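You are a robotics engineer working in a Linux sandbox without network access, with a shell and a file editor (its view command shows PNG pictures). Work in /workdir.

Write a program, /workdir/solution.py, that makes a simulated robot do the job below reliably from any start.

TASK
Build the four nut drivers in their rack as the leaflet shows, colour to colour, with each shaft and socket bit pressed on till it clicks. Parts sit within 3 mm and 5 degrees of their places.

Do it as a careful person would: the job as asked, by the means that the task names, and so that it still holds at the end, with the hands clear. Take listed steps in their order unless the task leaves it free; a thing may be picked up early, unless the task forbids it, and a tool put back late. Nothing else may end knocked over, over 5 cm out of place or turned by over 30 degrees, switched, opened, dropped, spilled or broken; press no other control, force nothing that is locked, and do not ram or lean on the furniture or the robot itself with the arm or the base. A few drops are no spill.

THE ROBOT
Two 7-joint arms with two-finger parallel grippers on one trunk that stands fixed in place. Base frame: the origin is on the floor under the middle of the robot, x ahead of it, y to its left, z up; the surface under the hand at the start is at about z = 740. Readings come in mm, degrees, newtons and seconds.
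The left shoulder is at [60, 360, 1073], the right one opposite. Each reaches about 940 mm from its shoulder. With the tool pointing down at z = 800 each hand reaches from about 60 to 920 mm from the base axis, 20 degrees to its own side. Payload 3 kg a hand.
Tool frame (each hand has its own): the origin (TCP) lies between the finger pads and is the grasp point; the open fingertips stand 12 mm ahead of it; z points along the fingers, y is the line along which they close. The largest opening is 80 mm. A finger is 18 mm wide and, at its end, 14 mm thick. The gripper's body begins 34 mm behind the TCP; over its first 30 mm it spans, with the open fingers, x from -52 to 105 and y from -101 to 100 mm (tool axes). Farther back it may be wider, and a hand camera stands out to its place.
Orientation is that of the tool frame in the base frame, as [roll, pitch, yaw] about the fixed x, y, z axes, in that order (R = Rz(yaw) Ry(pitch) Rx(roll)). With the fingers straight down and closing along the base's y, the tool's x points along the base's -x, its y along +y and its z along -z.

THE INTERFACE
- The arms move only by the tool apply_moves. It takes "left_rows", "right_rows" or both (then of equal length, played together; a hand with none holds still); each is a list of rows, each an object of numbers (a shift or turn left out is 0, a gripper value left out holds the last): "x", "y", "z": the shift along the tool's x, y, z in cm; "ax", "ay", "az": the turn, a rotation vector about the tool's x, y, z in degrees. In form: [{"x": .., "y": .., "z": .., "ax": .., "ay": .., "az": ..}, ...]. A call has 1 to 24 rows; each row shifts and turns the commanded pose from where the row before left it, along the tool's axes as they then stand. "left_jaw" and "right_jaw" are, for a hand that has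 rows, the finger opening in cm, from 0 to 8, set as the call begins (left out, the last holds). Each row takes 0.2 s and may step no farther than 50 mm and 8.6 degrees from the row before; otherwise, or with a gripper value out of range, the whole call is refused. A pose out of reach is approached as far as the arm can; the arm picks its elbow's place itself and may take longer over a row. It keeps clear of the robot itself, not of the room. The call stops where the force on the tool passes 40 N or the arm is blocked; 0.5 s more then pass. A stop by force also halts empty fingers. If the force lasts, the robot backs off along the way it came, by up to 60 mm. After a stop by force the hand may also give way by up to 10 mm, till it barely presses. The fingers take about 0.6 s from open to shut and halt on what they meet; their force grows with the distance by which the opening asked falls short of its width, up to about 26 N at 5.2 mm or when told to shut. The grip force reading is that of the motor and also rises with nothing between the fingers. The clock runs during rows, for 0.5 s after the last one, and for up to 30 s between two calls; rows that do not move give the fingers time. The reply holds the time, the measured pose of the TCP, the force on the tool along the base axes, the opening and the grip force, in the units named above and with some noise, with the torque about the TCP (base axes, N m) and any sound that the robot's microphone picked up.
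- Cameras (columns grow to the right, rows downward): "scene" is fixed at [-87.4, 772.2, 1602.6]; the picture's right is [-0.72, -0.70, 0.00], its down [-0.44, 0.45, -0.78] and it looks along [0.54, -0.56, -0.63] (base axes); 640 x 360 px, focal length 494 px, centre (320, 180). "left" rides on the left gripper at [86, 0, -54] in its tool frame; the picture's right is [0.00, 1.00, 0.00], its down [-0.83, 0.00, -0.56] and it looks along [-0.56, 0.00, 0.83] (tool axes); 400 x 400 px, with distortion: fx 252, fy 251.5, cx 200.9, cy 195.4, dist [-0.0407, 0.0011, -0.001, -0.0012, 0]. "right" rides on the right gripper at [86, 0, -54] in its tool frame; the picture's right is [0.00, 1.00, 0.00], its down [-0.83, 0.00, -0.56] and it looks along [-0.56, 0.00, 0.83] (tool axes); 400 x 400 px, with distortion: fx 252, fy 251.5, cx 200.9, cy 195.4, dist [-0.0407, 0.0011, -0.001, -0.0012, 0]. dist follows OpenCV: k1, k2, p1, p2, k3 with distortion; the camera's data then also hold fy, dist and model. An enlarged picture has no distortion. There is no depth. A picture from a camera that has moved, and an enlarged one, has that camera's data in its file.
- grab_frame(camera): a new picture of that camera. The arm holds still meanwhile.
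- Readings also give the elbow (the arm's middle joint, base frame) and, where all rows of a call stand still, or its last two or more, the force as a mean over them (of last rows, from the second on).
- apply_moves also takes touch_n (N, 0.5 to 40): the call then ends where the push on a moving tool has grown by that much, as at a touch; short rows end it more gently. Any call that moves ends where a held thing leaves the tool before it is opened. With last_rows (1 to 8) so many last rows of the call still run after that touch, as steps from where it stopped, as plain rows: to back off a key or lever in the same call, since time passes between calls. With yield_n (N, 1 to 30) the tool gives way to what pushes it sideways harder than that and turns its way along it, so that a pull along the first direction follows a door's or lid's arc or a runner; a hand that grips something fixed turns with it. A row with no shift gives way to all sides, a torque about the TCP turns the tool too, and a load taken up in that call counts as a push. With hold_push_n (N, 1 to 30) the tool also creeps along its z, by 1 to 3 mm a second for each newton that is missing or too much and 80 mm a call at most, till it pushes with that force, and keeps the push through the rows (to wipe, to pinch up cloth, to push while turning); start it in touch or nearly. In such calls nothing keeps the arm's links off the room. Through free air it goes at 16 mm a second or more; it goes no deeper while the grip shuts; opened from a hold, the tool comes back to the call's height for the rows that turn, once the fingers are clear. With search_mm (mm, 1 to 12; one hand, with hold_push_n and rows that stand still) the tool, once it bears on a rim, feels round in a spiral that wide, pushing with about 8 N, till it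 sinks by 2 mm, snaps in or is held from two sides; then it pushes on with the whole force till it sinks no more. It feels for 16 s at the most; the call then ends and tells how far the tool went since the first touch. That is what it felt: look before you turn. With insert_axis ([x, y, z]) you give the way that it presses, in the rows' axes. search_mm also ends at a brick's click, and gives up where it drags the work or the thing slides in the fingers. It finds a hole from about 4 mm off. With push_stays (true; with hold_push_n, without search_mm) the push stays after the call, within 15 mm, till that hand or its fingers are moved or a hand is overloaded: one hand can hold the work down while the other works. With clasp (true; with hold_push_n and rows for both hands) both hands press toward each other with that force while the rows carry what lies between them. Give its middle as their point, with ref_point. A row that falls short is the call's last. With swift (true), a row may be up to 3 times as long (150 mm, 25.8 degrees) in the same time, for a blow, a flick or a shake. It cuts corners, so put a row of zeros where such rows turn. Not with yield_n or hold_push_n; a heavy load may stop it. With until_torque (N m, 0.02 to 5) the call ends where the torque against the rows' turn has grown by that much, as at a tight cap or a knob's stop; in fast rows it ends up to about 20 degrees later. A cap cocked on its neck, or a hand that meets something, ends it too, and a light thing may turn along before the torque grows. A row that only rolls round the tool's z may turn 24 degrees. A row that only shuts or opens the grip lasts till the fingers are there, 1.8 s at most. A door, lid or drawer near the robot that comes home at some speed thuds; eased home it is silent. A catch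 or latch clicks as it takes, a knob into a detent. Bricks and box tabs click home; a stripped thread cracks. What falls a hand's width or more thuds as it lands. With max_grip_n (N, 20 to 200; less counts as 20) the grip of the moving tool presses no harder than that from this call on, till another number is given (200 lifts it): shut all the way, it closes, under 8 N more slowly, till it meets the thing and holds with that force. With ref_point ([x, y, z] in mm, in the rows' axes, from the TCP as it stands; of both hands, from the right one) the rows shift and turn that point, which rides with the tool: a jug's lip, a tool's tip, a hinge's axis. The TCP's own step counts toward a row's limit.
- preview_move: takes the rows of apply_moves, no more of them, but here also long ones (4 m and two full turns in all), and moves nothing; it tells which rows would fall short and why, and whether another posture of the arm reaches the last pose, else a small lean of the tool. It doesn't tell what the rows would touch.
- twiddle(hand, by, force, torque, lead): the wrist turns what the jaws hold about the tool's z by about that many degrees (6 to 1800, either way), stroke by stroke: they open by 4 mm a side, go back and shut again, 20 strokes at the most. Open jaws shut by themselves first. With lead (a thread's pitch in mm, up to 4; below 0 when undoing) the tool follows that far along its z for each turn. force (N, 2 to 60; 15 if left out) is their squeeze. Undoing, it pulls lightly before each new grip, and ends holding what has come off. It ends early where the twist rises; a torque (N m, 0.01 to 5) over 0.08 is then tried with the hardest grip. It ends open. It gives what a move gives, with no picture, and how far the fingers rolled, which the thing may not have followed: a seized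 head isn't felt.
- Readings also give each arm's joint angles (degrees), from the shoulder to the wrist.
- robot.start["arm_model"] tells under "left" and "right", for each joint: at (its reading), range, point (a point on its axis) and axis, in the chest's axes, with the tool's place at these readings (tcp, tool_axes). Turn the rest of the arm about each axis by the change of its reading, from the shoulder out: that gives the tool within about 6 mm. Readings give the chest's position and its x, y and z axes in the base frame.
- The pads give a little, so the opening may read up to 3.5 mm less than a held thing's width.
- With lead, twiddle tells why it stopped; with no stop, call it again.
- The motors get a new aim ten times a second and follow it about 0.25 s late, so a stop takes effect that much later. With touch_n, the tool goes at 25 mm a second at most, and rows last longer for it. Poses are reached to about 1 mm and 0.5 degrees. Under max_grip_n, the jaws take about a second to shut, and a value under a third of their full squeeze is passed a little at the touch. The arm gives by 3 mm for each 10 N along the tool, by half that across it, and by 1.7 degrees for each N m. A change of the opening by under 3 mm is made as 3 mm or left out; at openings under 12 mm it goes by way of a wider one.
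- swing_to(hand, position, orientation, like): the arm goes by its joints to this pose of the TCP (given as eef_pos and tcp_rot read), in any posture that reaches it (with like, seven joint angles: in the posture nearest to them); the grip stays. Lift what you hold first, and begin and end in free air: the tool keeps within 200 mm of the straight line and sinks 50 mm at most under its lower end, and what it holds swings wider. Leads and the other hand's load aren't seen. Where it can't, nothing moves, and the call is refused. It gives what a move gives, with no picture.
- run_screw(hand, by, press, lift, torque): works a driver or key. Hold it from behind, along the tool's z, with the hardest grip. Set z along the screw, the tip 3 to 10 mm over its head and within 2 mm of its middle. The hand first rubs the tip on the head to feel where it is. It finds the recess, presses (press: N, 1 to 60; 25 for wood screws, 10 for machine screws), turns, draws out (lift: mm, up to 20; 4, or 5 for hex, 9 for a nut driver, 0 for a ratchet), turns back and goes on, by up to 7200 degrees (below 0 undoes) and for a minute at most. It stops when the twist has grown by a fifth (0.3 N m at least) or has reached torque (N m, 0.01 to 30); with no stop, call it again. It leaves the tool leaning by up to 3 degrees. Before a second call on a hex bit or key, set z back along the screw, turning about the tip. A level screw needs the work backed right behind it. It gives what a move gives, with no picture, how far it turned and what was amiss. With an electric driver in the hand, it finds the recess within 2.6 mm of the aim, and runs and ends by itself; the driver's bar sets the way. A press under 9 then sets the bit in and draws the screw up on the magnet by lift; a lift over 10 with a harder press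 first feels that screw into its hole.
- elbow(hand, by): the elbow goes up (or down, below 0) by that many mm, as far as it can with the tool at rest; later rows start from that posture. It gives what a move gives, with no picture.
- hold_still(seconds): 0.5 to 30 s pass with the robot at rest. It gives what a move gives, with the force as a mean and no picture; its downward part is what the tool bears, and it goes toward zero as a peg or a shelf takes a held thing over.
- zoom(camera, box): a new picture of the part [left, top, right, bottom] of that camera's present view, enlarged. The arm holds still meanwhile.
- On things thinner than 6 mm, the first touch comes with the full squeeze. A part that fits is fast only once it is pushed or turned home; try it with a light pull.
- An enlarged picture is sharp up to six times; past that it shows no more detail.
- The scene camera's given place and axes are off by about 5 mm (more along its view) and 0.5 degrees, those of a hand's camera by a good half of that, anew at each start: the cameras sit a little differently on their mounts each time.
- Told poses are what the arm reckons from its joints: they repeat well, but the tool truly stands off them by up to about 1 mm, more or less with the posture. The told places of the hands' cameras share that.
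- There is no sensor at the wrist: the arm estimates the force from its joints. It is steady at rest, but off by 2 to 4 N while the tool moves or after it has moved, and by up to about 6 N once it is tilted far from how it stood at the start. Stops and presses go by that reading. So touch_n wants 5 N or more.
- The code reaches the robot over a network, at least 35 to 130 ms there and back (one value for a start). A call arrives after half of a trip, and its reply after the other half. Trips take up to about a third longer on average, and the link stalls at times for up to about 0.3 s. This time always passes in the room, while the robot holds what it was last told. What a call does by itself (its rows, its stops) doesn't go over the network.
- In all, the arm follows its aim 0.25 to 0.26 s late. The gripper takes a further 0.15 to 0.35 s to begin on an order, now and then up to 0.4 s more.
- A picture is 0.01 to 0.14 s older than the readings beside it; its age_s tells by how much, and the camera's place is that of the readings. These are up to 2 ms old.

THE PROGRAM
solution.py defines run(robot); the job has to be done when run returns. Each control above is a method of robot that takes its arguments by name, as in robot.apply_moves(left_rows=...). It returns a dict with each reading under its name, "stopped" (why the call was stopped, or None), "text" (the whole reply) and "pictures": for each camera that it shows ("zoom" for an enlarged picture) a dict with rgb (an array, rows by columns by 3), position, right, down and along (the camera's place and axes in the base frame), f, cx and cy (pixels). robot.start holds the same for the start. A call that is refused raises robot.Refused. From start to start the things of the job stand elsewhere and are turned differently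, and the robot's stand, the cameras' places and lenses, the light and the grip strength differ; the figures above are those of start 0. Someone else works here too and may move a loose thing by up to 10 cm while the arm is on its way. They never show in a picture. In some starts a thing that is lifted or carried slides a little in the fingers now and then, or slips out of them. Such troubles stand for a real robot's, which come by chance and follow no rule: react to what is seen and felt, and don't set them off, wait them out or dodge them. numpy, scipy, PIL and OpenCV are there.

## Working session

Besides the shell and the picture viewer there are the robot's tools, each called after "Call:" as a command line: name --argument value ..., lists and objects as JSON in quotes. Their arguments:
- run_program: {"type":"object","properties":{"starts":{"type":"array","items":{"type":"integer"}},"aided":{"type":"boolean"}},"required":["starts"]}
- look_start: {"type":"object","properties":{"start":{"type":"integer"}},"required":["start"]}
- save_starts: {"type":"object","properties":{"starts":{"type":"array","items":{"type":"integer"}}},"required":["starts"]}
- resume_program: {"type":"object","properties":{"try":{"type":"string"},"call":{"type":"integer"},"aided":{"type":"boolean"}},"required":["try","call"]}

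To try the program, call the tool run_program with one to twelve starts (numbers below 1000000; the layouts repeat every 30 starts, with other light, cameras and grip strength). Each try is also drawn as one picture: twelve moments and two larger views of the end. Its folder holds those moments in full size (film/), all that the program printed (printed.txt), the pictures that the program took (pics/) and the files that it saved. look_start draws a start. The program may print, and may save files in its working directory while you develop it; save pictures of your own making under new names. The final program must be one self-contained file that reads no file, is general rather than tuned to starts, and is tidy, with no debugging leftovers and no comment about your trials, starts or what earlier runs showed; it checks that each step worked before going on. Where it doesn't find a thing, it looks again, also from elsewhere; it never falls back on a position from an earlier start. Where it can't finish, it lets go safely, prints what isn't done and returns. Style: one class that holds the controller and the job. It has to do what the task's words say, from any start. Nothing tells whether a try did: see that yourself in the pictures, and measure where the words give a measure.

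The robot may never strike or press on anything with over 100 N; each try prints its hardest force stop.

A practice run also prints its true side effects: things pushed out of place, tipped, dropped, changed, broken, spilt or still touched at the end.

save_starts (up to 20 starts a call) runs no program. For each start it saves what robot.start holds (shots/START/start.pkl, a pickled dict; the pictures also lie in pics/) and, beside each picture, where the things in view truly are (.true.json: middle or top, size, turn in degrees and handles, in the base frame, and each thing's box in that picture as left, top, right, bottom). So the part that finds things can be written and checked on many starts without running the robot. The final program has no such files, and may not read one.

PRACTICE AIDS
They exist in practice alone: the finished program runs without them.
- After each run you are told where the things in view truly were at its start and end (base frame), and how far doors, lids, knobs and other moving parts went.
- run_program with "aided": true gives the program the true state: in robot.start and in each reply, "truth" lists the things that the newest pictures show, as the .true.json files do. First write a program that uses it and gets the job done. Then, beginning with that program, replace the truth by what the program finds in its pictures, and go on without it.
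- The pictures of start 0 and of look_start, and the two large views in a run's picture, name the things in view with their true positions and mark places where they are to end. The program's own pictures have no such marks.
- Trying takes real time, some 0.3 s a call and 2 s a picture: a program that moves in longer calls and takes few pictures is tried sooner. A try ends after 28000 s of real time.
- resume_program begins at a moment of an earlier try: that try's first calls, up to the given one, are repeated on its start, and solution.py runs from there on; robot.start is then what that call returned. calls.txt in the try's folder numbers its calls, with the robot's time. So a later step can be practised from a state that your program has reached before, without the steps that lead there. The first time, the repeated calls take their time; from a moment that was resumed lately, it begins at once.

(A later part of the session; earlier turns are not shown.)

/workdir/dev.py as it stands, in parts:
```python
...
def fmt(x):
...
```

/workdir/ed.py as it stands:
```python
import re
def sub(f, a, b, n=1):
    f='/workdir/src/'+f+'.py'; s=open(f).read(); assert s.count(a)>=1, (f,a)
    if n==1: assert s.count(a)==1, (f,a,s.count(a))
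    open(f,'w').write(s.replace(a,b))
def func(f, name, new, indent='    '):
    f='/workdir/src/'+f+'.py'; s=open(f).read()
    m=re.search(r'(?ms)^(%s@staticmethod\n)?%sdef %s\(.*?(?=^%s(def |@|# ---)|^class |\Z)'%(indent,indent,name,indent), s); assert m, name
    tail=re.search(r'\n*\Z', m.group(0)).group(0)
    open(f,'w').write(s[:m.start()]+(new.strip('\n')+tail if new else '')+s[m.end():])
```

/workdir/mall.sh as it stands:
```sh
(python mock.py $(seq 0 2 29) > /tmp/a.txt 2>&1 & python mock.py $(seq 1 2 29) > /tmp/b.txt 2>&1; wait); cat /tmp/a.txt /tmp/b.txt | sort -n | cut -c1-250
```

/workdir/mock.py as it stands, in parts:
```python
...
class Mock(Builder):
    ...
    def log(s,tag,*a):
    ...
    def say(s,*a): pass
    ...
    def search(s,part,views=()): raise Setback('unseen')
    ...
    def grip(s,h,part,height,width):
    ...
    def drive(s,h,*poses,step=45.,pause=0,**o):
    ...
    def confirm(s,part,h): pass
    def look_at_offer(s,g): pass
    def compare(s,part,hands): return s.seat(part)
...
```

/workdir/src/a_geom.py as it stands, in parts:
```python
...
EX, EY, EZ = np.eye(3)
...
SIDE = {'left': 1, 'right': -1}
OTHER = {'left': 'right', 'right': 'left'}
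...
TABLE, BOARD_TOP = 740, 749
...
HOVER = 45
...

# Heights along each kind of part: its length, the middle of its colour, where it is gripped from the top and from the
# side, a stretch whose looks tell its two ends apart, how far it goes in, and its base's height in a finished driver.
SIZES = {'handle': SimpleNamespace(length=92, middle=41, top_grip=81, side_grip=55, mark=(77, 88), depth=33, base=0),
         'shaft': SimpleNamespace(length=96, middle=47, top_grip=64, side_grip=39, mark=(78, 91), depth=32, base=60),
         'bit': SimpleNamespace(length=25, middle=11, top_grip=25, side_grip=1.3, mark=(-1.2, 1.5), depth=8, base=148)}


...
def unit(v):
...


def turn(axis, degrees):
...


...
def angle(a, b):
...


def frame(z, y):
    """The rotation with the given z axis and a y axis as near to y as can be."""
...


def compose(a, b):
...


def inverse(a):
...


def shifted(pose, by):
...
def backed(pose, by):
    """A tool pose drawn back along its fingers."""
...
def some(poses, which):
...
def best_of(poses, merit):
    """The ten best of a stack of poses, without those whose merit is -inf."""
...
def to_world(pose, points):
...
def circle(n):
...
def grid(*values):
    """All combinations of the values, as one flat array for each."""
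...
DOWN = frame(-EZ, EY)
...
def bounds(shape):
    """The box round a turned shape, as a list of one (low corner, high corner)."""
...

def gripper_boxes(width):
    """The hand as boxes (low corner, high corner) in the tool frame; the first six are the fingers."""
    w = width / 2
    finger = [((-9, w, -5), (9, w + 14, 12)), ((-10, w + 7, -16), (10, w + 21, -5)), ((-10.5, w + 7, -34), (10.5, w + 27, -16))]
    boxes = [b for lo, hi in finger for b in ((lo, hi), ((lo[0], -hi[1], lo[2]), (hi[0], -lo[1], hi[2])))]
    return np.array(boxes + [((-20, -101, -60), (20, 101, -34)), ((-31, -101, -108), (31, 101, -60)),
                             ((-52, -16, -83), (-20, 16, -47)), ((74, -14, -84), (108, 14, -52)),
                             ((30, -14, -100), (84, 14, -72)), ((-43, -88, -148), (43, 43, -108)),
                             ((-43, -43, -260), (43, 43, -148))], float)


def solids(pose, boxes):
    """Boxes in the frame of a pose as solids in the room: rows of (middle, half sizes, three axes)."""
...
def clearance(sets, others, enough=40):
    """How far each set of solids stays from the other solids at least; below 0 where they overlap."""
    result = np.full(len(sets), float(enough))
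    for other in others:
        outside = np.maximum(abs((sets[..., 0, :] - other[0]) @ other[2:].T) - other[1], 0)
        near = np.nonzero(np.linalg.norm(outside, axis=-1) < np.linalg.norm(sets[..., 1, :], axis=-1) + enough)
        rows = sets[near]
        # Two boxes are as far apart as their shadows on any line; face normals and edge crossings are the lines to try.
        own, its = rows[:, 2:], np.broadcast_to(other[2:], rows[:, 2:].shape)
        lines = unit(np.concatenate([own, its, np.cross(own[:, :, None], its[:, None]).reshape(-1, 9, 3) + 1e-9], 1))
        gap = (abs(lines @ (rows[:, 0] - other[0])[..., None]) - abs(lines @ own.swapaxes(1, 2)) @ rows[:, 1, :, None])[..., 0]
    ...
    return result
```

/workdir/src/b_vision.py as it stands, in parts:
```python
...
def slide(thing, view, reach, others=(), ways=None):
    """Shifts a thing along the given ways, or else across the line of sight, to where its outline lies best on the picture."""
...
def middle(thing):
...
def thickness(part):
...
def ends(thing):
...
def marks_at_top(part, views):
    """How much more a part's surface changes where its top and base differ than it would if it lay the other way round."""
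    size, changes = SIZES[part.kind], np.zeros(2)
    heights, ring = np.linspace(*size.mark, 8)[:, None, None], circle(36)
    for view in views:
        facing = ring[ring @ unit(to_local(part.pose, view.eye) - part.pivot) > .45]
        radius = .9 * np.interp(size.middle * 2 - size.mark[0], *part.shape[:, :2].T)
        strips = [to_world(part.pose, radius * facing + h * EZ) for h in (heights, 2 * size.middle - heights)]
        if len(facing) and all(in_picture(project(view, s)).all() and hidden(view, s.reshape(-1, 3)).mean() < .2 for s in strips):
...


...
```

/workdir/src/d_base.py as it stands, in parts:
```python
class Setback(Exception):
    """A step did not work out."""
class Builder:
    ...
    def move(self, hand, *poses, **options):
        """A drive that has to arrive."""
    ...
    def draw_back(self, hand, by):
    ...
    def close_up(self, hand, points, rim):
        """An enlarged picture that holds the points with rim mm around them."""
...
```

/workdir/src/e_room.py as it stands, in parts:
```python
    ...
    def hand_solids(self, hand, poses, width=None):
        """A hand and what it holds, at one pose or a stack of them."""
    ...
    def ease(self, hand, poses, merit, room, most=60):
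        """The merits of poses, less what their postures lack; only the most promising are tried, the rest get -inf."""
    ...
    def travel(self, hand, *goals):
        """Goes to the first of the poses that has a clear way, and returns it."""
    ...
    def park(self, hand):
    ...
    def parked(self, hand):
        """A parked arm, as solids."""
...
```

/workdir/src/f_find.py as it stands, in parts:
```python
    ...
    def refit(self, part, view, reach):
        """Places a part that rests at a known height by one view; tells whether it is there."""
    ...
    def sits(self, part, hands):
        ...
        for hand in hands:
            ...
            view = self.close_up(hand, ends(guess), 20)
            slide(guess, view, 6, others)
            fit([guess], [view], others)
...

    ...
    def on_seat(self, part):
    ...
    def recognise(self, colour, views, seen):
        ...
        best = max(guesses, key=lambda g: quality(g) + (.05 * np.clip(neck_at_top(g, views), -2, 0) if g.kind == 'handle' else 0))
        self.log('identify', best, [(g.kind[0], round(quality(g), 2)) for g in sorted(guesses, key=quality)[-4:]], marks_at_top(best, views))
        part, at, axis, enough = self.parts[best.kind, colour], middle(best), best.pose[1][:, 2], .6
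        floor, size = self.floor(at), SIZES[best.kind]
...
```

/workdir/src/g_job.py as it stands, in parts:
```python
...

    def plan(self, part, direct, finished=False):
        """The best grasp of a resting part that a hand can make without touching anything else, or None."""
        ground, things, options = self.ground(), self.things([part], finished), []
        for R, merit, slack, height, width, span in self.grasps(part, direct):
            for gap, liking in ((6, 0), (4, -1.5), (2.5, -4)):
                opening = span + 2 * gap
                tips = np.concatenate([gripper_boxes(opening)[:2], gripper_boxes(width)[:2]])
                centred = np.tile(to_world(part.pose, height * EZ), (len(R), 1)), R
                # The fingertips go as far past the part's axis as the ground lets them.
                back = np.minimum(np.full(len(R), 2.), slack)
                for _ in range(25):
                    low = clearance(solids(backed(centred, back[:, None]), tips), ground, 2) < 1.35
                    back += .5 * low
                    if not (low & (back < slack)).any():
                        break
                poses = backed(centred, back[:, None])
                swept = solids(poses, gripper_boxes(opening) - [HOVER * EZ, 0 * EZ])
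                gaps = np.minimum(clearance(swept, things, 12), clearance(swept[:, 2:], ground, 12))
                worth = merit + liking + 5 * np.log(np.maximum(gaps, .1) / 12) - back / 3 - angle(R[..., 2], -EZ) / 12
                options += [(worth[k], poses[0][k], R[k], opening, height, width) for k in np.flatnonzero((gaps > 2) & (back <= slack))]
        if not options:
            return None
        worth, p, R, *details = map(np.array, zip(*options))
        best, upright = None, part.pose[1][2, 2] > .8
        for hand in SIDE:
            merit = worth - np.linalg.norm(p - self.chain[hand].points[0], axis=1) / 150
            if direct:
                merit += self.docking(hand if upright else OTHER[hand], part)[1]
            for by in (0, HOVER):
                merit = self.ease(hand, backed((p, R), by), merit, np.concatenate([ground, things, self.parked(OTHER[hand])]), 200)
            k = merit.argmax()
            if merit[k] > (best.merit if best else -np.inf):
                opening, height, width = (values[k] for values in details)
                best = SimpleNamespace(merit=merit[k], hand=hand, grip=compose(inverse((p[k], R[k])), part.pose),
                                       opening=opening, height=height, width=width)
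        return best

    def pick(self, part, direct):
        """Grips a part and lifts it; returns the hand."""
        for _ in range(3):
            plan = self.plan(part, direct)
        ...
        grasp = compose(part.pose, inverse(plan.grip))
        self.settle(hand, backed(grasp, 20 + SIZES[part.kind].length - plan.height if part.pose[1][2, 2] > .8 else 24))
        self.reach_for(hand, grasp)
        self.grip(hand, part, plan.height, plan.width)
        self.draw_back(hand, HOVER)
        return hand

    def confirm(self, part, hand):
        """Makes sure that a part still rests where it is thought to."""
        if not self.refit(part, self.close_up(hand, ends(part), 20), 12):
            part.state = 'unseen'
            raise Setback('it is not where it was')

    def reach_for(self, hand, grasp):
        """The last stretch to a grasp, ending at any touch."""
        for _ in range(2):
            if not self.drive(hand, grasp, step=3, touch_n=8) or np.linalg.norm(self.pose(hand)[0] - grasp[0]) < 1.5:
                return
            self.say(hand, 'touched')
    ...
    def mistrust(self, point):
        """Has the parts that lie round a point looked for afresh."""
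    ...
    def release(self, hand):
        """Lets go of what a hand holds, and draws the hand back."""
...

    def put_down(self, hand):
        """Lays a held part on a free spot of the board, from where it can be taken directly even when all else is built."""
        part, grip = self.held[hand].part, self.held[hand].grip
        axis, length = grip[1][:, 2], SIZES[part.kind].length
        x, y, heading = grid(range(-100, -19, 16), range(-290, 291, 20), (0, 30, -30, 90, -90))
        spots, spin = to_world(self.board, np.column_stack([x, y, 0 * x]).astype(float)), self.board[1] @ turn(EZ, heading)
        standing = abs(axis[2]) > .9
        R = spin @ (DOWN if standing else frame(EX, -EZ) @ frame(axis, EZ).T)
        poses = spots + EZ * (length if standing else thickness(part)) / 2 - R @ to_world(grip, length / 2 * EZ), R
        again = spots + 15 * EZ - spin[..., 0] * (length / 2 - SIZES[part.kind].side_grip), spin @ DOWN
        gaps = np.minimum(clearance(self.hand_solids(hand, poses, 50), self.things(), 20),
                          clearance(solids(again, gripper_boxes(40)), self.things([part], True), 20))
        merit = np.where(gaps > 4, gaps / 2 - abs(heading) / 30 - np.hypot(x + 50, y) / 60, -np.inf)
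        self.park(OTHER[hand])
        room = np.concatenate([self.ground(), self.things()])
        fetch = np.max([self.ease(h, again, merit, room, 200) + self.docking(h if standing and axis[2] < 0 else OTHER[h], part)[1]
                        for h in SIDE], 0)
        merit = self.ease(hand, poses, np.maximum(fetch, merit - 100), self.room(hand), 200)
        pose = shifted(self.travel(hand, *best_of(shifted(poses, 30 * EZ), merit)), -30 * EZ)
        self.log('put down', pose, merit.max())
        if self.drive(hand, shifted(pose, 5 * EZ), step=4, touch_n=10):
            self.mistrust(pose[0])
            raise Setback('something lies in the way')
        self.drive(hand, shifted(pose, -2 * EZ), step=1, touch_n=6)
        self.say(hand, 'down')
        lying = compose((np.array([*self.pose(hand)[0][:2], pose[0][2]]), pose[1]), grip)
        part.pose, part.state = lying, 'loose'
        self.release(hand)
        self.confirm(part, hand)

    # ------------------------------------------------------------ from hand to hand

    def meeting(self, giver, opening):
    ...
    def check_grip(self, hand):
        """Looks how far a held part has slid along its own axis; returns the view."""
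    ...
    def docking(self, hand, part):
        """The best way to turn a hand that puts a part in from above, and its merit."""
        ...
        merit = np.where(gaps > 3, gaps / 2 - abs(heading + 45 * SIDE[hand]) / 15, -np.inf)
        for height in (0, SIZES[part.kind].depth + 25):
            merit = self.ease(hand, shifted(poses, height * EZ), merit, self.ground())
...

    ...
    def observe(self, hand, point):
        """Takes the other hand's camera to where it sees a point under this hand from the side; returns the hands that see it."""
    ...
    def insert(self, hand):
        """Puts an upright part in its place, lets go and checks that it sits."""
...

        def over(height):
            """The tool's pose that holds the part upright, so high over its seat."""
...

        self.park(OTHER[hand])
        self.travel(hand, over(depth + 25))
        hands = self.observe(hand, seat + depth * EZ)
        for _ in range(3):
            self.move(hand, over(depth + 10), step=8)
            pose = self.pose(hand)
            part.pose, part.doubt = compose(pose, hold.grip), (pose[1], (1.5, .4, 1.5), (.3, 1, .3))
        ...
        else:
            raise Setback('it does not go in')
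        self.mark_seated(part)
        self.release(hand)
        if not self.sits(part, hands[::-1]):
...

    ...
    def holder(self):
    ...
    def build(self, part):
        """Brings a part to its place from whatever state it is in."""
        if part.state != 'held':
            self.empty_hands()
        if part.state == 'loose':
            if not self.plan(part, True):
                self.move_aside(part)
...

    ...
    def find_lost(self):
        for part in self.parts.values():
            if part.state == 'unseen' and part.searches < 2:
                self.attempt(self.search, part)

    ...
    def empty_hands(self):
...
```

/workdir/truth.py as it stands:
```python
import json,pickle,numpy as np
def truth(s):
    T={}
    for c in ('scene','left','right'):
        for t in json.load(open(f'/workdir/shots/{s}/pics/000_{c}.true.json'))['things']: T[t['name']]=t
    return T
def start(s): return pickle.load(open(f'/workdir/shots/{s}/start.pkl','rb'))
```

```bash
cd /workdir && export OMP_NUM_THREADS=1 && cat > /tmp/e.py <<'E'
from ed import *
sub('a_geom','''# Heights along each kind of part: its length, the middle of its colour, where it is gripped from the top and from the
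# side, a stretch whose looks tell its two ends apart, how far it goes in, and its base's height in a finished driver.
SIZES = {'handle': SimpleNamespace(length=92, middle=41, top_grip=81, side_grip=55, mark=(77, 88), depth=33, base=0),
         'shaft': SimpleNamespace(length=96, middle=47, top_grip=64, side_grip=39, mark=(78, 91), depth=32, base=60),
         'bit': SimpleNamespace(length=25, middle=11, top_grip=25, side_grip=1.3, mark=(-1.2, 1.5), depth=8, base=148)}
''','''# Heights along each kind of part: its length, the middle of its colour, how far it goes in, and its base's height in
# a finished driver; where it is gripped from the top, from the side with the top left free, and just to be moved.
SIZES = {'handle': SimpleNamespace(length=92, middle=41, depth=33, base=0,
                                   top_grip=81, side_grips=(55, 45, 35, 25), any_grips=(46, 34, 58, 20, 80)),
         'shaft': SimpleNamespace(length=96, middle=47, depth=32, base=60,
                                  top_grip=64, side_grips=(39, 32), any_grips=(47, 39, 55, 31, 63, 85)),
         'bit': SimpleNamespace(length=25, middle=11, depth=8, base=148,
                                top_grip=25, side_grips=(1.3,), any_grips=(12.5, 6.5, 18.5, 1.5, 23.5))}
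''')
sub('b_vision','''    size, changes = SIZES[part.kind], np.zeros(2)
    heights, ring = np.linspace(*size.mark, 8)[:, None, None], circle(36)
''','''    size, changes, ring = SIZES[part.kind], np.zeros(2), circle(36)
    heights = np.linspace(*{'shaft': (78, 91), 'bit': (-1.2, 1.5)}[part.kind], 8)[:, None, None]
    radius = .9 * np.interp(2 * size.middle - heights.min(), *part.shape[:, :2].T)
''')
sub('b_vision','''        radius = .9 * np.interp(size.middle * 2 - size.mark[0], *part.shape[:, :2].T)
''','')
sub('f_find',''', marks_at_top(best, views))
        part, at''',''', (neck_at_top if best.kind == 'handle' else marks_at_top)(best, views))
        part, at''')

func('g_job','grasps','''
    @staticmethod
    def grasps(part, direct):
        """Ways to grip a resting part, in groups: rotations, their merits, how far the tool may stay back from the point
        gripped, that point's height and offset, the width there, and the width that the fingers have to straddle.

        A direct grip leads on to the part's place: it is at the top, or leaves the top free for the other hand."""
        size, axis, thick = SIZES[part.kind], part.pose[1][:, 2], thickness(part)
        if abs(axis[2]) > .6:
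            heading, pitch = grid(range(0, 360, 15), [0] if direct else range(-30, 31, 15))
            R = frame(-np.sign(axis[2]) * axis, EY) @ turn(EZ, heading) @ turn(EY, pitch)
            for offset in [0] if direct else (0, -5, 5):
                height = size.top_grip if axis[2] > 0 else size.length - size.top_grip - 3
                yield R, -abs(pitch) / 8 - abs(offset) / 2, 0 * pitch, height, offset, thick, thick
        if abs(axis[2]) < .8:
            down = unit(axis * axis[2] - EZ)
            roll, pitch = grid((-20, -10, 0, 10, 20), (0, -10, -20) if direct else range(-36, 37, 12))
            slack = 8.9 + 5 * abs(np.tan(np.radians(pitch))) * (not direct)
            heights = size.side_grips if direct else size.any_grips
            skews = [0] if direct else (-30, -15, 0, 15, 30, 150, 165, 180, 195, 210)
            ways = list(itertools.product(skews, heights, [0]))
            if part.kind == 'bit' and not direct:
                ways += itertools.product((75, 90, 105, 255, 270, 285), heights[:1], (0, -5, 5))
            for skew, height, offset in ways:
                R = frame(down, np.cross(axis, down)) @ turn(EX, roll) @ turn(EZ, skew) @ turn(EY, pitch)
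                cosine, sine, _ = abs(turn(EZ, skew)[0])
                merit = -(abs(roll) + abs(pitch)) / 8 - 12 * sine * cosine - sine - abs(offset) / 3
                merit -= 8 * abs(height - heights[0]) / size.length
                yield R, merit, slack, height, offset, size.length if sine > .9 else thick, 25 * sine + thick * cosine
''')
func('g_job','plan','''
    def plan(self, part, direct, finished=False):
        """The best grasp of a resting part that a hand can make without touching anything else, or None."""
        room, options = np.concatenate([self.ground(), self.things([part], finished)]), []
        low = room[:, 0, 2] + (room[:, 1] * abs(room[:, 2:, 2])).sum(1) < middle(part)[2]
        distance = -np.array([clearance(solids(part.pose, bounds(part.shape))[None], [solid], 300)[0] for solid in room])
        ground, things = room[low & (distance > -60)], room[~low & (distance > -220)]
        for R, merit, slack, height, offset, width, span in self.grasps(part, direct):
            centred = to_world(part.pose, height * EZ) + offset * R[..., 0], R
            for gap, liking in ((6, 0), (4, -1.5), (2.5, -4)):
                opening = span + 2 * gap
                both = np.array([gripper_boxes(opening)[:2], gripper_boxes(width)[:2]])
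                closing = np.stack([both.min((0, 2)), both.max((0, 2))], 1)
                # The fingertips go as far past the part's axis as the ground lets them.
                back = np.minimum(2., slack)
                for _ in range(25):
                    deep = clearance(solids(backed(centred, back[:, None]), closing), ground, 2) < 1.35
                    back += .5 * deep
                    if not (deep & (back <= slack)).any():
                        break
                poses = backed(centred, back[:, None])
                swept = solids(poses, gripper_boxes(opening) - [HOVER * EZ, 0 * EZ])
                gaps = np.min([clearance(swept, things, 12), clearance(swept[:, 2:], room[low], 12),
                               4 * clearance(solids(poses, closing), things, 3)], 0)
                worth = merit + liking + 5 * np.log(np.maximum(gaps, .1) / 12) - back / 3 - angle(R[..., 2], -EZ) / 12
                options += [(worth[k], poses[0][k], R[k], opening, height, width)
                            for k in np.flatnonzero((gaps > 2) & (back <= slack))]
        if not options:
            return None
        worth, p, R, *details = map(np.array, zip(*options))
        best, upright = None, part.pose[1][2, 2] > .8
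        for hand in SIDE:
            merit = worth - np.linalg.norm(p - self.chain[hand].points[0], axis=1) / 150
            if direct:
                merit += self.docking(hand if upright else OTHER[hand], part)[1]
            for by in (0, HOVER):
                merit = self.ease(hand, backed((p, R), by), merit, np.concatenate([room, self.parked(OTHER[hand])]), 200)
            k = merit.argmax()
            if merit[k] > (best.merit if best else -np.inf):
                opening, height, width = (values[k] for values in details)
                best = SimpleNamespace(merit=merit[k], hand=hand, grip=compose(inverse((p[k], R[k])), part.pose),
                                       opening=opening, height=height, width=width)
        return best
''')
sub('g_job','''        distance = -np.array([clearance(solids(part.pose, bounds(part.shape))[None], [solid], 300)[0] for solid in room])
        ground, things = room[low & (distance > -60)], room[~low & (distance > -220)]
''','''        distance = clearance(room[:, None], solids(part.pose, bounds(part.shape)), 300)
        ground, things = room[low & (distance < 60)], room[~low & (distance < 220)]
''')
sub('g_job','''        self.grip(hand, part, plan.height, plan.width)
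        self.draw_back(hand, HOVER)
''','''        self.grip(hand, part, plan.height, plan.width)
        self.held[hand].direct = direct
        self.draw_back(hand, HOVER)
''')
sub('g_job','''SimpleNamespace(part=part, grip=(base, frame(axis, EY + EZ))), 'held\'''','''SimpleNamespace(part=part, grip=(base, frame(axis, EY + EZ)), direct=True), 'held\'''')
func('g_job','confirm','''
    def confirm(self, part, hand):
        """Makes sure that a part still rests where it is thought to."""
        axis, play = part.pose[1][:, 2], .6 * SIZES[part.kind].length
        view, before = self.close_up(hand, ends(part), 15 + play / 2), part.pose
        if abs(axis[2]) < .1 or self.on_seat(part):
            slide(part, view, 12 if self.on_seat(part) else play, self.standing(), axis)
        if not self.refit(part, view, 12):
            part.pose, part.state = before, 'unseen'
            raise Setback('it is not where it was')
''')
func('g_job','put_down','''
    def put_down(self, hand):
        """Lays a held part on a free spot of the board, from where it can be taken directly even when all else is built."""
        hold = self.held[hand]
        part, size, axis = hold.part, SIZES[hold.part.kind], hold.grip[1][:, 2]
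        x, y, heading = grid(range(-100, -19, 16), range(-290, 291, 20), (0, 30, -30, 90, -90))
        spots, spin = to_world(self.board, np.column_stack([x, y, 0 * x])), self.board[1] @ turn(EZ, heading)
        standing = abs(axis[2]) > .7
        R = spin @ (DOWN @ frame(np.sign(axis[2]) * axis, EY).T if standing else frame(EX, -EZ) @ frame(axis, EZ).T)
        rise = (size.length if standing else thickness(part)) / 2
        poses = spots + rise * EZ - R @ to_world(hold.grip, size.length / 2 * EZ), R
        again = spots + (2 * rise if standing else 15) * EZ - spin[..., 0] * (size.length / 2 - size.side_grips[0]) * (not standing), spin @ DOWN
        gaps = np.minimum(clearance(self.hand_solids(hand, poses, 50), self.things(), 20),
                          clearance(solids(again, gripper_boxes(40)), self.things([part], True), 20))
        merit = np.where(gaps > 4, gaps / 2 - abs(heading) / 30 - np.hypot(x + 50, y) / 60, -np.inf)
        self.park(OTHER[hand])
        room = np.concatenate([self.ground(), self.things()])
        fetch = np.max([self.ease(h, again, merit, room, 200) + self.docking(h if standing and axis[2] < 0 else OTHER[h], part)[1]
                        for h in SIDE], 0)
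        merit = self.ease(hand, poses, np.maximum(fetch, merit - 100), self.room(hand), 200)
        pose = shifted(self.travel(hand, *best_of(shifted(poses, 30 * EZ), merit)), -30 * EZ)
        self.check_grip(hand)
        pose = shifted(pose, EZ * (BOARD_TOP + rise - to_world(compose(pose, hold.grip), size.length / 2 * EZ)[2]))
        self.log('put down', pose, merit.max())
        if self.drive(hand, shifted(pose, 5 * EZ), step=4, touch_n=10):
            self.mistrust(pose[0])
        self.drive(hand, shifted(pose, -2 * EZ), step=1, touch_n=6)
        self.say(hand, 'down')
        part.pose, part.state = compose((np.array([*self.pose(hand)[0][:2], pose[0][2]]), pose[1]), hold.grip), 'loose'
        self.release(hand)
        self.confirm(part, hand)
''')
sub('g_job','''        self.travel(hand, over(depth + 25))
        hands = self.observe(hand, seat + depth * EZ)
        for _ in range(3):
            self.move(hand, over(depth + 10), step=8)
''','''        self.travel(hand, over(depth + 30))
        hands = self.observe(hand, seat + depth * EZ)
        for _ in range(3):
            self.check_grip(hand)
            self.move(hand, over(depth + 10), step=8)
''')
sub('g_job','''        else:
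            raise Setback('it does not go in')
''','''        else:
            hold.direct = part.kind == 'shaft'
            raise Setback('it does not go in')
''')
sub('g_job','''        for height in (0, SIZES[part.kind].depth + 25):''','''        for height in (0, SIZES[part.kind].depth + 30):''')
sub('g_job','''        if part.state != 'held':
            self.empty_hands()
        if part.state == 'loose':
''','''        if part.state == 'held' and not self.held[self.holder()].direct:
            self.empty_hands()
            part.state = 'unseen'
            self.search(part)
        elif part.state != 'held':
            self.empty_hands()
        if part.state == 'loose':
''')
sub('g_job','part.searches < 2','part.searches < 3')
sub('f_find','slide(guess, view, 6, others)','slide(guess, view, 9, others)')
E
PYTHONPATH=. python /tmp/e.py; sed -i 's/    def look_at_offer(s,g): pass/    def look_at_offer(s,g): pass\n    def check_grip(s,g): pass/' mock.py; time ./mall.sh
```

```text
bash: ./mall.sh: Permission denied

real	0m0.000s
user	0m0.000s
sys	0m0.000s
```

```bash
cd /workdir && export OMP_NUM_THREADS=1 && chmod +x mall.sh && time bash mall.sh
```

```text
Still running in the background as job /tmp/bash_jobs.1000/c04930c57eaa (pid 5618).
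```

```bash
cat /tmp/bash_jobs.1000/c04930c57eaa/stdout /tmp/bash_jobs.1000/c04930c57eaa/stderr; cd /workdir; export OMP_NUM_THREADS=1; python -m cProfile -s cumtime mock.py 13 2>&1 | grep -v '^t[0-9]' | head -30 | cut -c1-200
```

```text
0 t 534 cpu 20 [] ['hard gb -9']
1 t 652 cpu 119 [] ['relay yb -13', 'relay gb -13', 'relay rb -11', 'relay bb -11']
2 t 701 cpu 98 [] ['relay yb -14', 'relay gb -12', 'relay rb -13', 'relay bb -12']
3 t 604 cpu 42 [] ['relay bb -10']
4 t 655 cpu 67 [] ['relay rb -10', 'relay bb -16']
5 t 582 cpu 51 [] ['relay yb -9']
6 t 642 cpu 72 [] ['relay rb -8', 'relay gb -13', 'relay bb -6']
7 t 607 cpu 36 [] ['relay bb -10']
8 t 630 cpu 78 [] ['hard yb -10', 'relay gb -8', 'relay rb -12']
9 t 621 cpu 79 [] ['relay gb -12', 'relay rb -11', 'relay bb -7']
10 t 609 cpu 74 [] ['relay yb -12', 'relay gb -8']
11 t 686 cpu 99 [] ['relay rb -12', 'relay yb -15', 'relay gb -8', 'relay bb -7']
12 t 602 cpu 91 [] ['relay rb -11', 'relay yb -9', 'relay gb -18']
13 t 578 cpu 116 ['yb'] ['bs:build:no hand gets at it', 'relay gb -7', 'relay bb -5', 'bb:build:no hand gets at it']
14 t 618 cpu 46 [] ['relay gb -11']
15 t 615 cpu 38 [] ['relay yb -11']
16 t 594 cpu 46 [] ['relay rb -8', 'relay bb -7']
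17 t 632 cpu 86 [] ['relay bb -11', 'relay gb -9', 'relay rb -6']
18 t 620 cpu 63 [] ['relay yb -11', 'relay gb -10']
19 t 589 cpu 30 [] ['relay rb -17']
20 t 663 cpu 59 [] ['relay yb -12', 'relay rb -6', 'relay bb -8']
21 t 666 cpu 55 [] ['relay bb -7', 'relay yb -8', 'relay gb -7']
22 t 576 cpu 31 [] ['relay bb -8']
23 t 631 cpu 41 [] ['relay yb -11', 'relay gb -13']
24 t 647 cpu 46 [] ['relay yb -7', 'relay gb -25']
25 t 650 cpu 75 [] ['relay gb -10', 'relay rb -11', 'relay bb -10']
26 t 619 cpu 42 [] ['relay yb -13', 'relay bb -9']
27 t 643 cpu 49 [] ['relay gb -11', 'relay rb -9', 'relay bb -8']
28 t 602 cpu 15 [] ['hard yb -17']
29 t 631 cpu 43 [] ['relay yb -9', 'relay bb -12']

real	16m0.594s
user	29m39.590s
sys	0m0.814s
13 t 578 cpu 132 ['yb'] ['bs:build:no hand gets at it', 'relay gb -7', 'relay bb -5', 'bb:build:no hand gets at it']
         131898642 function calls (131881868 primitive calls) in 132.907 seconds

   Ordered by: cumulative time

   ncalls  tottime  percall  cumtime  percall filename:lineno(function)
    512/1    0.028    0.000  132.908  132.908 {built-in method builtins.exec}
        1    0.000    0.000  132.908  132.908 mock.py:1(<module>)
        1    0.000    0.000  132.459  132.459 <string>:1660(work)
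        2    0.000    0.000  132.145   66.073 <string>:1648(assemble)
      100    1.396    0.014  119.496    1.195 <string>:1241(plan)
   239728   34.667    0.000  109.274    0.000 <string>:176(clearance)
        4    0.000    0.000   83.725   20.931 <string>:1638(free_bits)
       48    0.005    0.000   82.616    1.721 <string>:1644(<genexpr>)
    53/30    0.000    0.000   48.734    1.624 <string>:1612(attempt)
       23    0.000    0.000   48.273    2.099 <string>:1590(build)
   882403   16.043    0.000   36.933    0.000 numeric.py:1556(cross)
       25    0.001    0.000   35.220    1.409 <string>:1284(pick)
       14    0.000    0.000   31.725    2.266 <string>:1586(move_aside)
  2573666    8.860    0.000   22.317    0.000 _linalg.py:2623(norm)
  2647497    4.951    0.000   18.478    0.000 numeric.py:1482(moveaxis)
  4489109   15.230    0.000   15.230    0.000 {method 'reduce' of 'numpy.ufunc' objects}
   889923    3.893    0.000   13.557    0.000 <string>:47(unit)
      938    1.680    0.002   12.834    0.014 <string>:582(solve)
      589    0.013    0.000   11.792    0.020 <string>:597(postures)
  5303462    7.154    0.000   11.328    0.000 numeric.py:1420(normalize_axis_tuple)
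      341    0.008    0.000   10.573    0.031 <string>:853(ease)
       89    0.001    0.000    7.545    0.085 <string>:892(travel)
       72    0.003    0.000    7.393    0.103 <string>:880(route)
    23257    5.239    0.000    6.278    0.000 <string>:571(forward)
```

```bash
cd /workdir && export OMP_NUM_THREADS=1 && cat > /tmp/e.py <<'E'
from ed import *
func('a_geom','gripper_boxes','''
def gripper_boxes(width):
    """The hand as boxes (low corner, high corner) in the tool frame, for one opening or several.

    The first six are the fingers, from their tips up."""
    finger = np.array([((-9, 0, -5), (9, 14, 12)), ((-10, 7, -16), (10, 21, -5)), ((-10.5, 7, -34), (10.5, 27, -16))])
    body = [((-20, -101, -60), (20, 101, -34)), ((-31, -101, -108), (31, 101, -60)), ((-52, -16, -83), (-20, 16, -47)),
            ((74, -14, -84), (108, 14, -52)), ((30, -14, -100), (84, 14, -72)), ((-43, -88, -148), (43, 43, -108)),
            ((-43, -43, -260), (43, 43, -148))]
    shut = np.sort([box * (1, side, 1) for box in finger for side in (1, -1)] + body, 1)
    return shut + np.multiply.outer(width / 2, np.outer([1, -1] * 3 + [0] * len(body), EY)[:, None])
''',indent='')
func('g_job','grasps','''
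    @staticmethod
    def grasps(part, direct):
        """Ways to grip a resting part, as arrays: the tool's pose, its merit, how far it may stay back from there,
        the height gripped, the width there, and the width that the fingers have to straddle.

        A direct grip leads on to the part's place: it is at the top, or leaves the top free for the other hand."""
        size, axis, thick = SIZES[part.kind], part.pose[1][:, 2], thickness(part)
        if abs(axis[2]) > .7:
            heading, pitch, offset = grid(range(0, 360, 15), *([[0], [0]] if direct else [range(-30, 31, 15), (0, -5, 5)]))
            R = frame(-np.sign(axis[2]) * axis, EY) @ turn(EZ, heading) @ turn(EY, pitch)
            height = size.top_grip if axis[2] > 0 else size.length - size.top_grip - 3
            merit, slack, width, span = -abs(pitch) / 8, 0, thick, thick
        else:
            down, heights = unit(axis * axis[2] - EZ), size.side_grips if direct else size.any_grips
            skews = [skew for skew in range(0, 360, 15) if abs(skew % 180 - 90) > 50 or part.kind == 'bit' and abs(skew % 180 - 90) < 20]
            roll, pitch, skew, height = grid(range(-20, 21, 10), (0, -10, -20) if direct else range(-36, 37, 12),
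                                             [0] if direct else skews, heights)
            R = frame(down, np.cross(axis, down)) @ turn(EX, roll) @ turn(EZ, skew) @ turn(EY, pitch)
            cosine, sine = abs(turn(EZ, skew)[:, 0, :2].T)
            merit = -(abs(roll) + abs(pitch)) / 8 - 12 * sine * cosine - sine - 8 * abs(height - heights[0]) / size.length
            slack = 8.9 + 5 * abs(np.tan(np.radians(pitch))) * (not direct)
            # A bit may also be gripped from end to end, and then a little beside its axis.
            endwise = sine > .9
            offset = (height - heights[0]) / 2 * endwise
            height, width, span = np.where(endwise, heights[0], height), np.where(endwise, size.length, thick), 25 * sine + thick * cosine
        merit, slack, height, width, span = np.broadcast_arrays(merit - abs(offset) / 3, slack, height, width, span)
        return (to_world(part.pose, np.outer(height, EZ)) + offset[:, None] * R[..., 0], R), merit, slack, height, width, span
''')
func('g_job','plan','''
    def plan(self, part, direct, finished=False):
        """The best grasp of a resting part that a hand can make without touching anything else, or None."""
        room = np.concatenate([self.ground(), self.things([part], finished)])
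        low = room[:, 0, 2] + (room[:, 1] * abs(room[:, 2:, 2])).sum(1) < middle(part)[2]
        poses, *values = self.grasps(part, direct)
        which, gap = grid(range(len(values[0])), (6, 4, 2.5))
        poses, (worth, slack, height, width, span) = some(poses, which.astype(int)), (value[which.astype(int)] for value in values)
        opening = span + 2 * gap
        tips = np.concatenate([gripper_boxes(opening)[:, :2], gripper_boxes(width)[:, :2]], 2)
        closing = np.stack([tips.min(2), tips.max(2)], 2)
        # The fingertips go as far past the part's axis as what lies under them allows.
        back, deep = np.minimum(2., slack), np.ones(len(slack), bool)
        while deep.any():
            deep[deep] = clearance(solids(backed(some(poses, deep), back[deep, None]), closing[deep]), room[low], 2) < 1.35
            back += .5 * deep
            deep &= back <= slack
        poses, gaps = backed(poses, back[:, None]), np.where(back <= slack, 12., 0)
        swept = solids(poses, gripper_boxes(opening) - [HOVER * EZ, 0 * EZ])
        for sets, others, factor in ((solids(poses, closing), ~low, 4), (swept[:, :2], ~low, 1), (swept[:, 2:], slice(None), 1)):
            gaps[gaps > 2] = np.minimum(gaps[gaps > 2], factor * clearance(sets[gaps > 2], room[others], 12))
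        worth = worth - (6 - gap) ** 2 / 3 + 5 * np.log(np.maximum(gaps, 1) / 12) - back / 3 - angle(poses[1][..., 2], -EZ) / 12
        best, upright = None, part.pose[1][2, 2] > .7
        for hand in SIDE:
            merit = np.where(gaps > 2, worth - np.linalg.norm(poses[0] - self.chain[hand].points[0], axis=1) / 150, -np.inf)
            if direct:
                merit += self.docking(hand if upright else OTHER[hand], part)[1]
            for by in (0, HOVER):
                merit = self.ease(hand, backed(poses, by), merit, np.concatenate([room, self.parked(OTHER[hand])]), 200)
            k = merit.argmax()
            if merit[k] > (best.merit if best else -np.inf):
                best = SimpleNamespace(merit=merit[k], hand=hand, grip=compose(inverse(some(poses, k)), part.pose),
                                       opening=opening[k], height=height[k], width=width[k])
        return best
''')
sub('g_job','if part.pose[1][2, 2] > .8 else 24','if part.pose[1][2, 2] > .7 else 24')
sub('a_geom','''        rows = sets[near]
''','''        rows = sets[near]
        if not len(rows):
            continue
''')
E
PYTHONPATH=. python /tmp/e.py; python mock.py 13 | cut -c1-260 | grep -v 'observer\|meeting' | head -70
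```

```text
t0 plan <yellow handle loose [575. 140. 762.] ax [1. 0. 0.] m []> left True -5.94 ([589. 140. 764.] [180.   0. 180.]) 38.00 55.00 [55.  0.  2.]
t41 grip [ 0.  0. 81.] [-0.  0. 81.] [ 0. -0. -1.] [0. 0. 0.]
t50 plan <green handle loose [ 575. -280.  762.] ax [1. 0. 0.] m []> right True -5.72 ([ 589. -280.  764.] [180.   0. 180.]) 38.00 55.00 [55.  0.  2.]
t93 grip [ 0.  0. 81.] [ 0.  0. 81.] [-0. -0. -1.] [0. 0. 0.]
t102 plan <red handle loose [ 575. -345.  762.] ax [1. 0. 0.] m []> right True 1.25 ([ 589. -345.  764.] [180.   0. 180.]) 38.00 55.00 [55.  0.  2.]
t148 grip [ 0.  0. 81.] [ 0.  0. 81.] [-0. -0. -1.] [0. 0. 0.]
t156 plan <blue handle loose [575. 205. 762.] ax [1. 0. 0.] m []> left True 1.12 ([589. 205. 764.] [180.   0. 180.]) 38.00 55.00 [55.  0.  2.]
t201 grip [ 0.  0. 81.] [-0.  0. 81.] [ 0. -0. -1.] [0. 0. 0.]
t209 plan <yellow shaft loose [470. -10. 799.] ax [0. 0. 1.] m []> right True 2.02 ([470. -10. 816.] [180.   0. -60.]) 23.80 64 [ 0.  0. 64.]
t233 grip [ 0.  0. 64.] [ 0.  0. 64.] [ 0.  0. -1.] [0. 0. 0.]
t242 plan <green shaft loose [470. 140. 799.] ax [0. 0. 1.] m []> left True 2.46 ([470. 140. 816.] [180.   0. 120.]) 23.80 64 [ 0.  0. 64.]
t266 grip [ 0.  0. 64.] [ 0.  0. 64.] [ 0.  0. -1.] [0. 0. 0.]
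t274 plan <red shaft loose [470.  90. 799.] ax [0. 0. 1.] m []> left True 2.31 ([470.  90. 816.] [180.   0. 120.]) 23.80 64 [ 0.  0. 64.]
t298 grip [ 0.  0. 64.] [ 0.  0. 64.] [ 0.  0. -1.] [0. 0. 0.]
t307 plan <blue shaft loose [470.  40. 799.] ax [0. 0. 1.] m []> left True 2.13 ([470.  40. 816.] [180.   0. 180.]) 23.80 64 [ 0.  0. 64.]
t332 grip [ 0.  0. 64.] [ 0.  0. 64.] [ 0.  0. -1.] [0. 0. 0.]
t340 SETBACK build no hand gets at it
t342 SETBACK build no hand gets at it
t342 SETBACK build no hand gets at it
t342 plan <green bit loose [ 486.53 -303.29  756.65] ax [0.98 0.19 0.  ] m []> right False -6.71 ([ 488.   -303.    762.65] [180.   0. 101.]) 37.00 12.50 [  0.  -12.5   6. ]
t368 put down ([482.   220.   762.65] [180.   0.  60.]) 7.16
t376 plan <green bit loose [480.7  220.75 756.65] ax [ 0.87 -0.5   0.  ] m []> left True 0.37 ([472.3  225.6  762.65] [-180.    0.  150.]) 27.30 1.30 [1.3 0.  6. ]
t421 grip [ 0.  0. 25.] [-0.  0. 25.] [ 0.  0. -1.] [0. 0. 0.]
t427 plan <red bit loose [ 460.53 -373.71  755.1 ] ax [ 0.98 -0.19  0.  ] m []> right True -3.29 ([ 451.01 -371.86  762.6 ] [180.   0. 169.]) 24.20 1.30 [1.3 0.  7.5]
t474 grip [ 0.  0. 25.] [-0.  0. 25.] [ 0.  0. -1.] [0. 0. 0.]
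t480 plan <blue bit loose [486.49 -91.13 758.1 ] ax [-1.    0.09  0.  ] m []> right False -5.44 ([485.  -91.  762.6] [180.  -0. 175.]) 30.20 12.50 [-12.5  -0.    4.5]
t504 put down ([ 514.  -220.   762.6] [180.   0.   0.]) 12.99
t511 plan <blue bit loose [ 512.5 -220.   758.1] ax [1. 0. 0.] m []> right True 0.78 ([ 502.8 -220.   762.6] [180.   0. 180.]) 30.20 1.30 [1.3 0.  4.5]
t561 grip [ 0.  0. 25.] [-0.  0. 25.] [ 0.  0. -1.] [0. 0. 0.]
t567 SETBACK build no hand gets at it
t567 SETBACK build no hand gets at it
t567 SETBACK build no hand gets at it
t575 SETBACK build no hand gets at it
t575 SETBACK build no hand gets at it
t575 SETBACK build no hand gets at it
t575 SETBACK build no hand gets at it
t575 SETBACK build no hand gets at it
t575 SETBACK build no hand gets at it
13 t 578 cpu 46 ['yb'] ['bs:build:no hand gets at it', 'relay gb -7', 'relay bb -5', 'bb:build:no hand gets at it']
```

```bash
cd /workdir && export OMP_NUM_THREADS=1 && cat > /tmp/t.py <<'E'
import sys; sys.path.insert(0,'/workdir')
from mock import *
T=TR.truth(13)
for k in T:
    if 'bit' in k or 'leaf' in k or 'board' in k or 'rack' in k: print(k,T[k]['centre'],T[k].get('size'),T[k]['yaw'],T[k].get('tilt'))
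m=Mock(13); b=m.parts['bit','yellow']; print(fmt(b)); print(m.clutter[0])
print(clearance(m.things([b])[:,None],solids(b.pose,bounds(b.shape)),100).round())
poses,*v=m.grasps(b,False)
room=m.things([b])
S=solids(backed(poses,7.),gripper_boxes(v[4]+5))
g=clearance(S,room,12); k=np.argsort(-g)[:5]
for i in k: print(g[i],fmt(some(poses,i)),[x[i] for x in v],[round(clearance(S[i:i+1,j:j+1],room,12)[0]) for j in range(13)])
E
python /tmp/t.py; python - <<'E'
import cv2
I=cv2.imread('/workdir/shots/13/pics/000_scene.png'); L=cv2.imread('/workdir/shots/13/pics/000_left.png');R=cv2.imread('/workdir/shots/13/pics/000_right.png')
import numpy as np
cv2.imwrite('/tmp/m.png',np.vstack([cv2.resize(I,(1280,720)),np.hstack([cv2.resize(L,(640,640)),cv2.resize(R,(640,640))])]))
E
```

```text
red socket bit [462.0, -374.0, 755.0] [12.0, 12.0, 25.0] -11.0 90
yellow socket bit [713.0, -71.0, 747.0] [14.0, 14.0, 25.0] 39.0 90
green socket bit [488.0, -303.0, 757.0] [16.0, 16.0, 25.0] 11.0 90
blue socket bit [485.0, -91.0, 758.0] [18.0, 18.0, 25.0] 175.0 90
nut driver leaflet [823.0, -77.0, 873.0] [420.0, 193.0, 265.0] -93.0 0
driver rack [595.0, -70.0, 772.0] [280.0, 84.0, 46.0] -90.0 0
driver board [550.0, -70.0, 762.0] [630.0, 240.0, 44.0] -90.0 0
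<yellow bit loose [711.83 -71.94 746.85] ax [0.78 0.63 0.  ] m []>
[[791.16 -75.33 874.68]
 [  7.   218.   155.  ]
 [  0.91  -0.05  -0.42]
 [  0.05   1.     0.  ]
 [  0.42  -0.02   0.91]]
[ -6.  58. 100. 100. 100. 100. 100. 100. 100. 100. 100. 100. 100. 100. 100.  82.  62. 100. 100. 100. 100. 100. 100. 100. 100. 100. 100. 100.]
0.23279051870224077 ([708.34 -74.78 746.85] [170.1 -28.7  13.4]) [np.float64(-11.866152422706636), np.float64(11.126143426542681), np.float64(6.5), np.float64(13.7), np.float64(24.364548031846816)] [1, 7, 12, 12, 12, 12, 12, 4, 1, 0, 12, 12, 12]
-1.1071130960736681 ([704.45 -77.92 746.85] [-169.9  -30.6    3.5]) [np.float64(-14.966152422706635), np.float64(12.532712640026805), np.float64(1.5), np.float64(13.7), np.float64(24.364548031846816)] [1, 12, 12, 12, 12, 12, 12, 12, -1, 0, 12, 12, 12]
-1.5287164308200545 ([704.45 -77.92 746.85] [-171.3    5.  -170.6]) [np.float64(-10.466152422706632), np.float64(8.9), np.float64(1.5), np.float64(13.7), np.float64(24.36454803184681)] [9, 4, 12, 11, 12, 12, 10, 12, 0, -2, 12, 12, 12]
-2.5511368997557256 ([704.45 -77.92 746.85] [170.1 -28.7  13.4]) [np.float64(-13.466152422706635), np.float64(11.126143426542681), np.float64(1.5), np.float64(13.7), np.float64(24.364548031846816)] [5, 10, 12, 12, 12, 12, 12, 1, -3, 4, 12, 12, 12]
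-3.285998536454568 ([708.34 -74.78 746.85] [-169.9  -30.6    3.5]) [np.float64(-13.366152422706636), np.float64(12.532712640026805), np.float64(6.5), np.float64(13.7), np.float64(24.364548031846816)] [-2, 9, 9, 12, 12, 12, 11, 12, 2, -3, 12, 12, 12]
```

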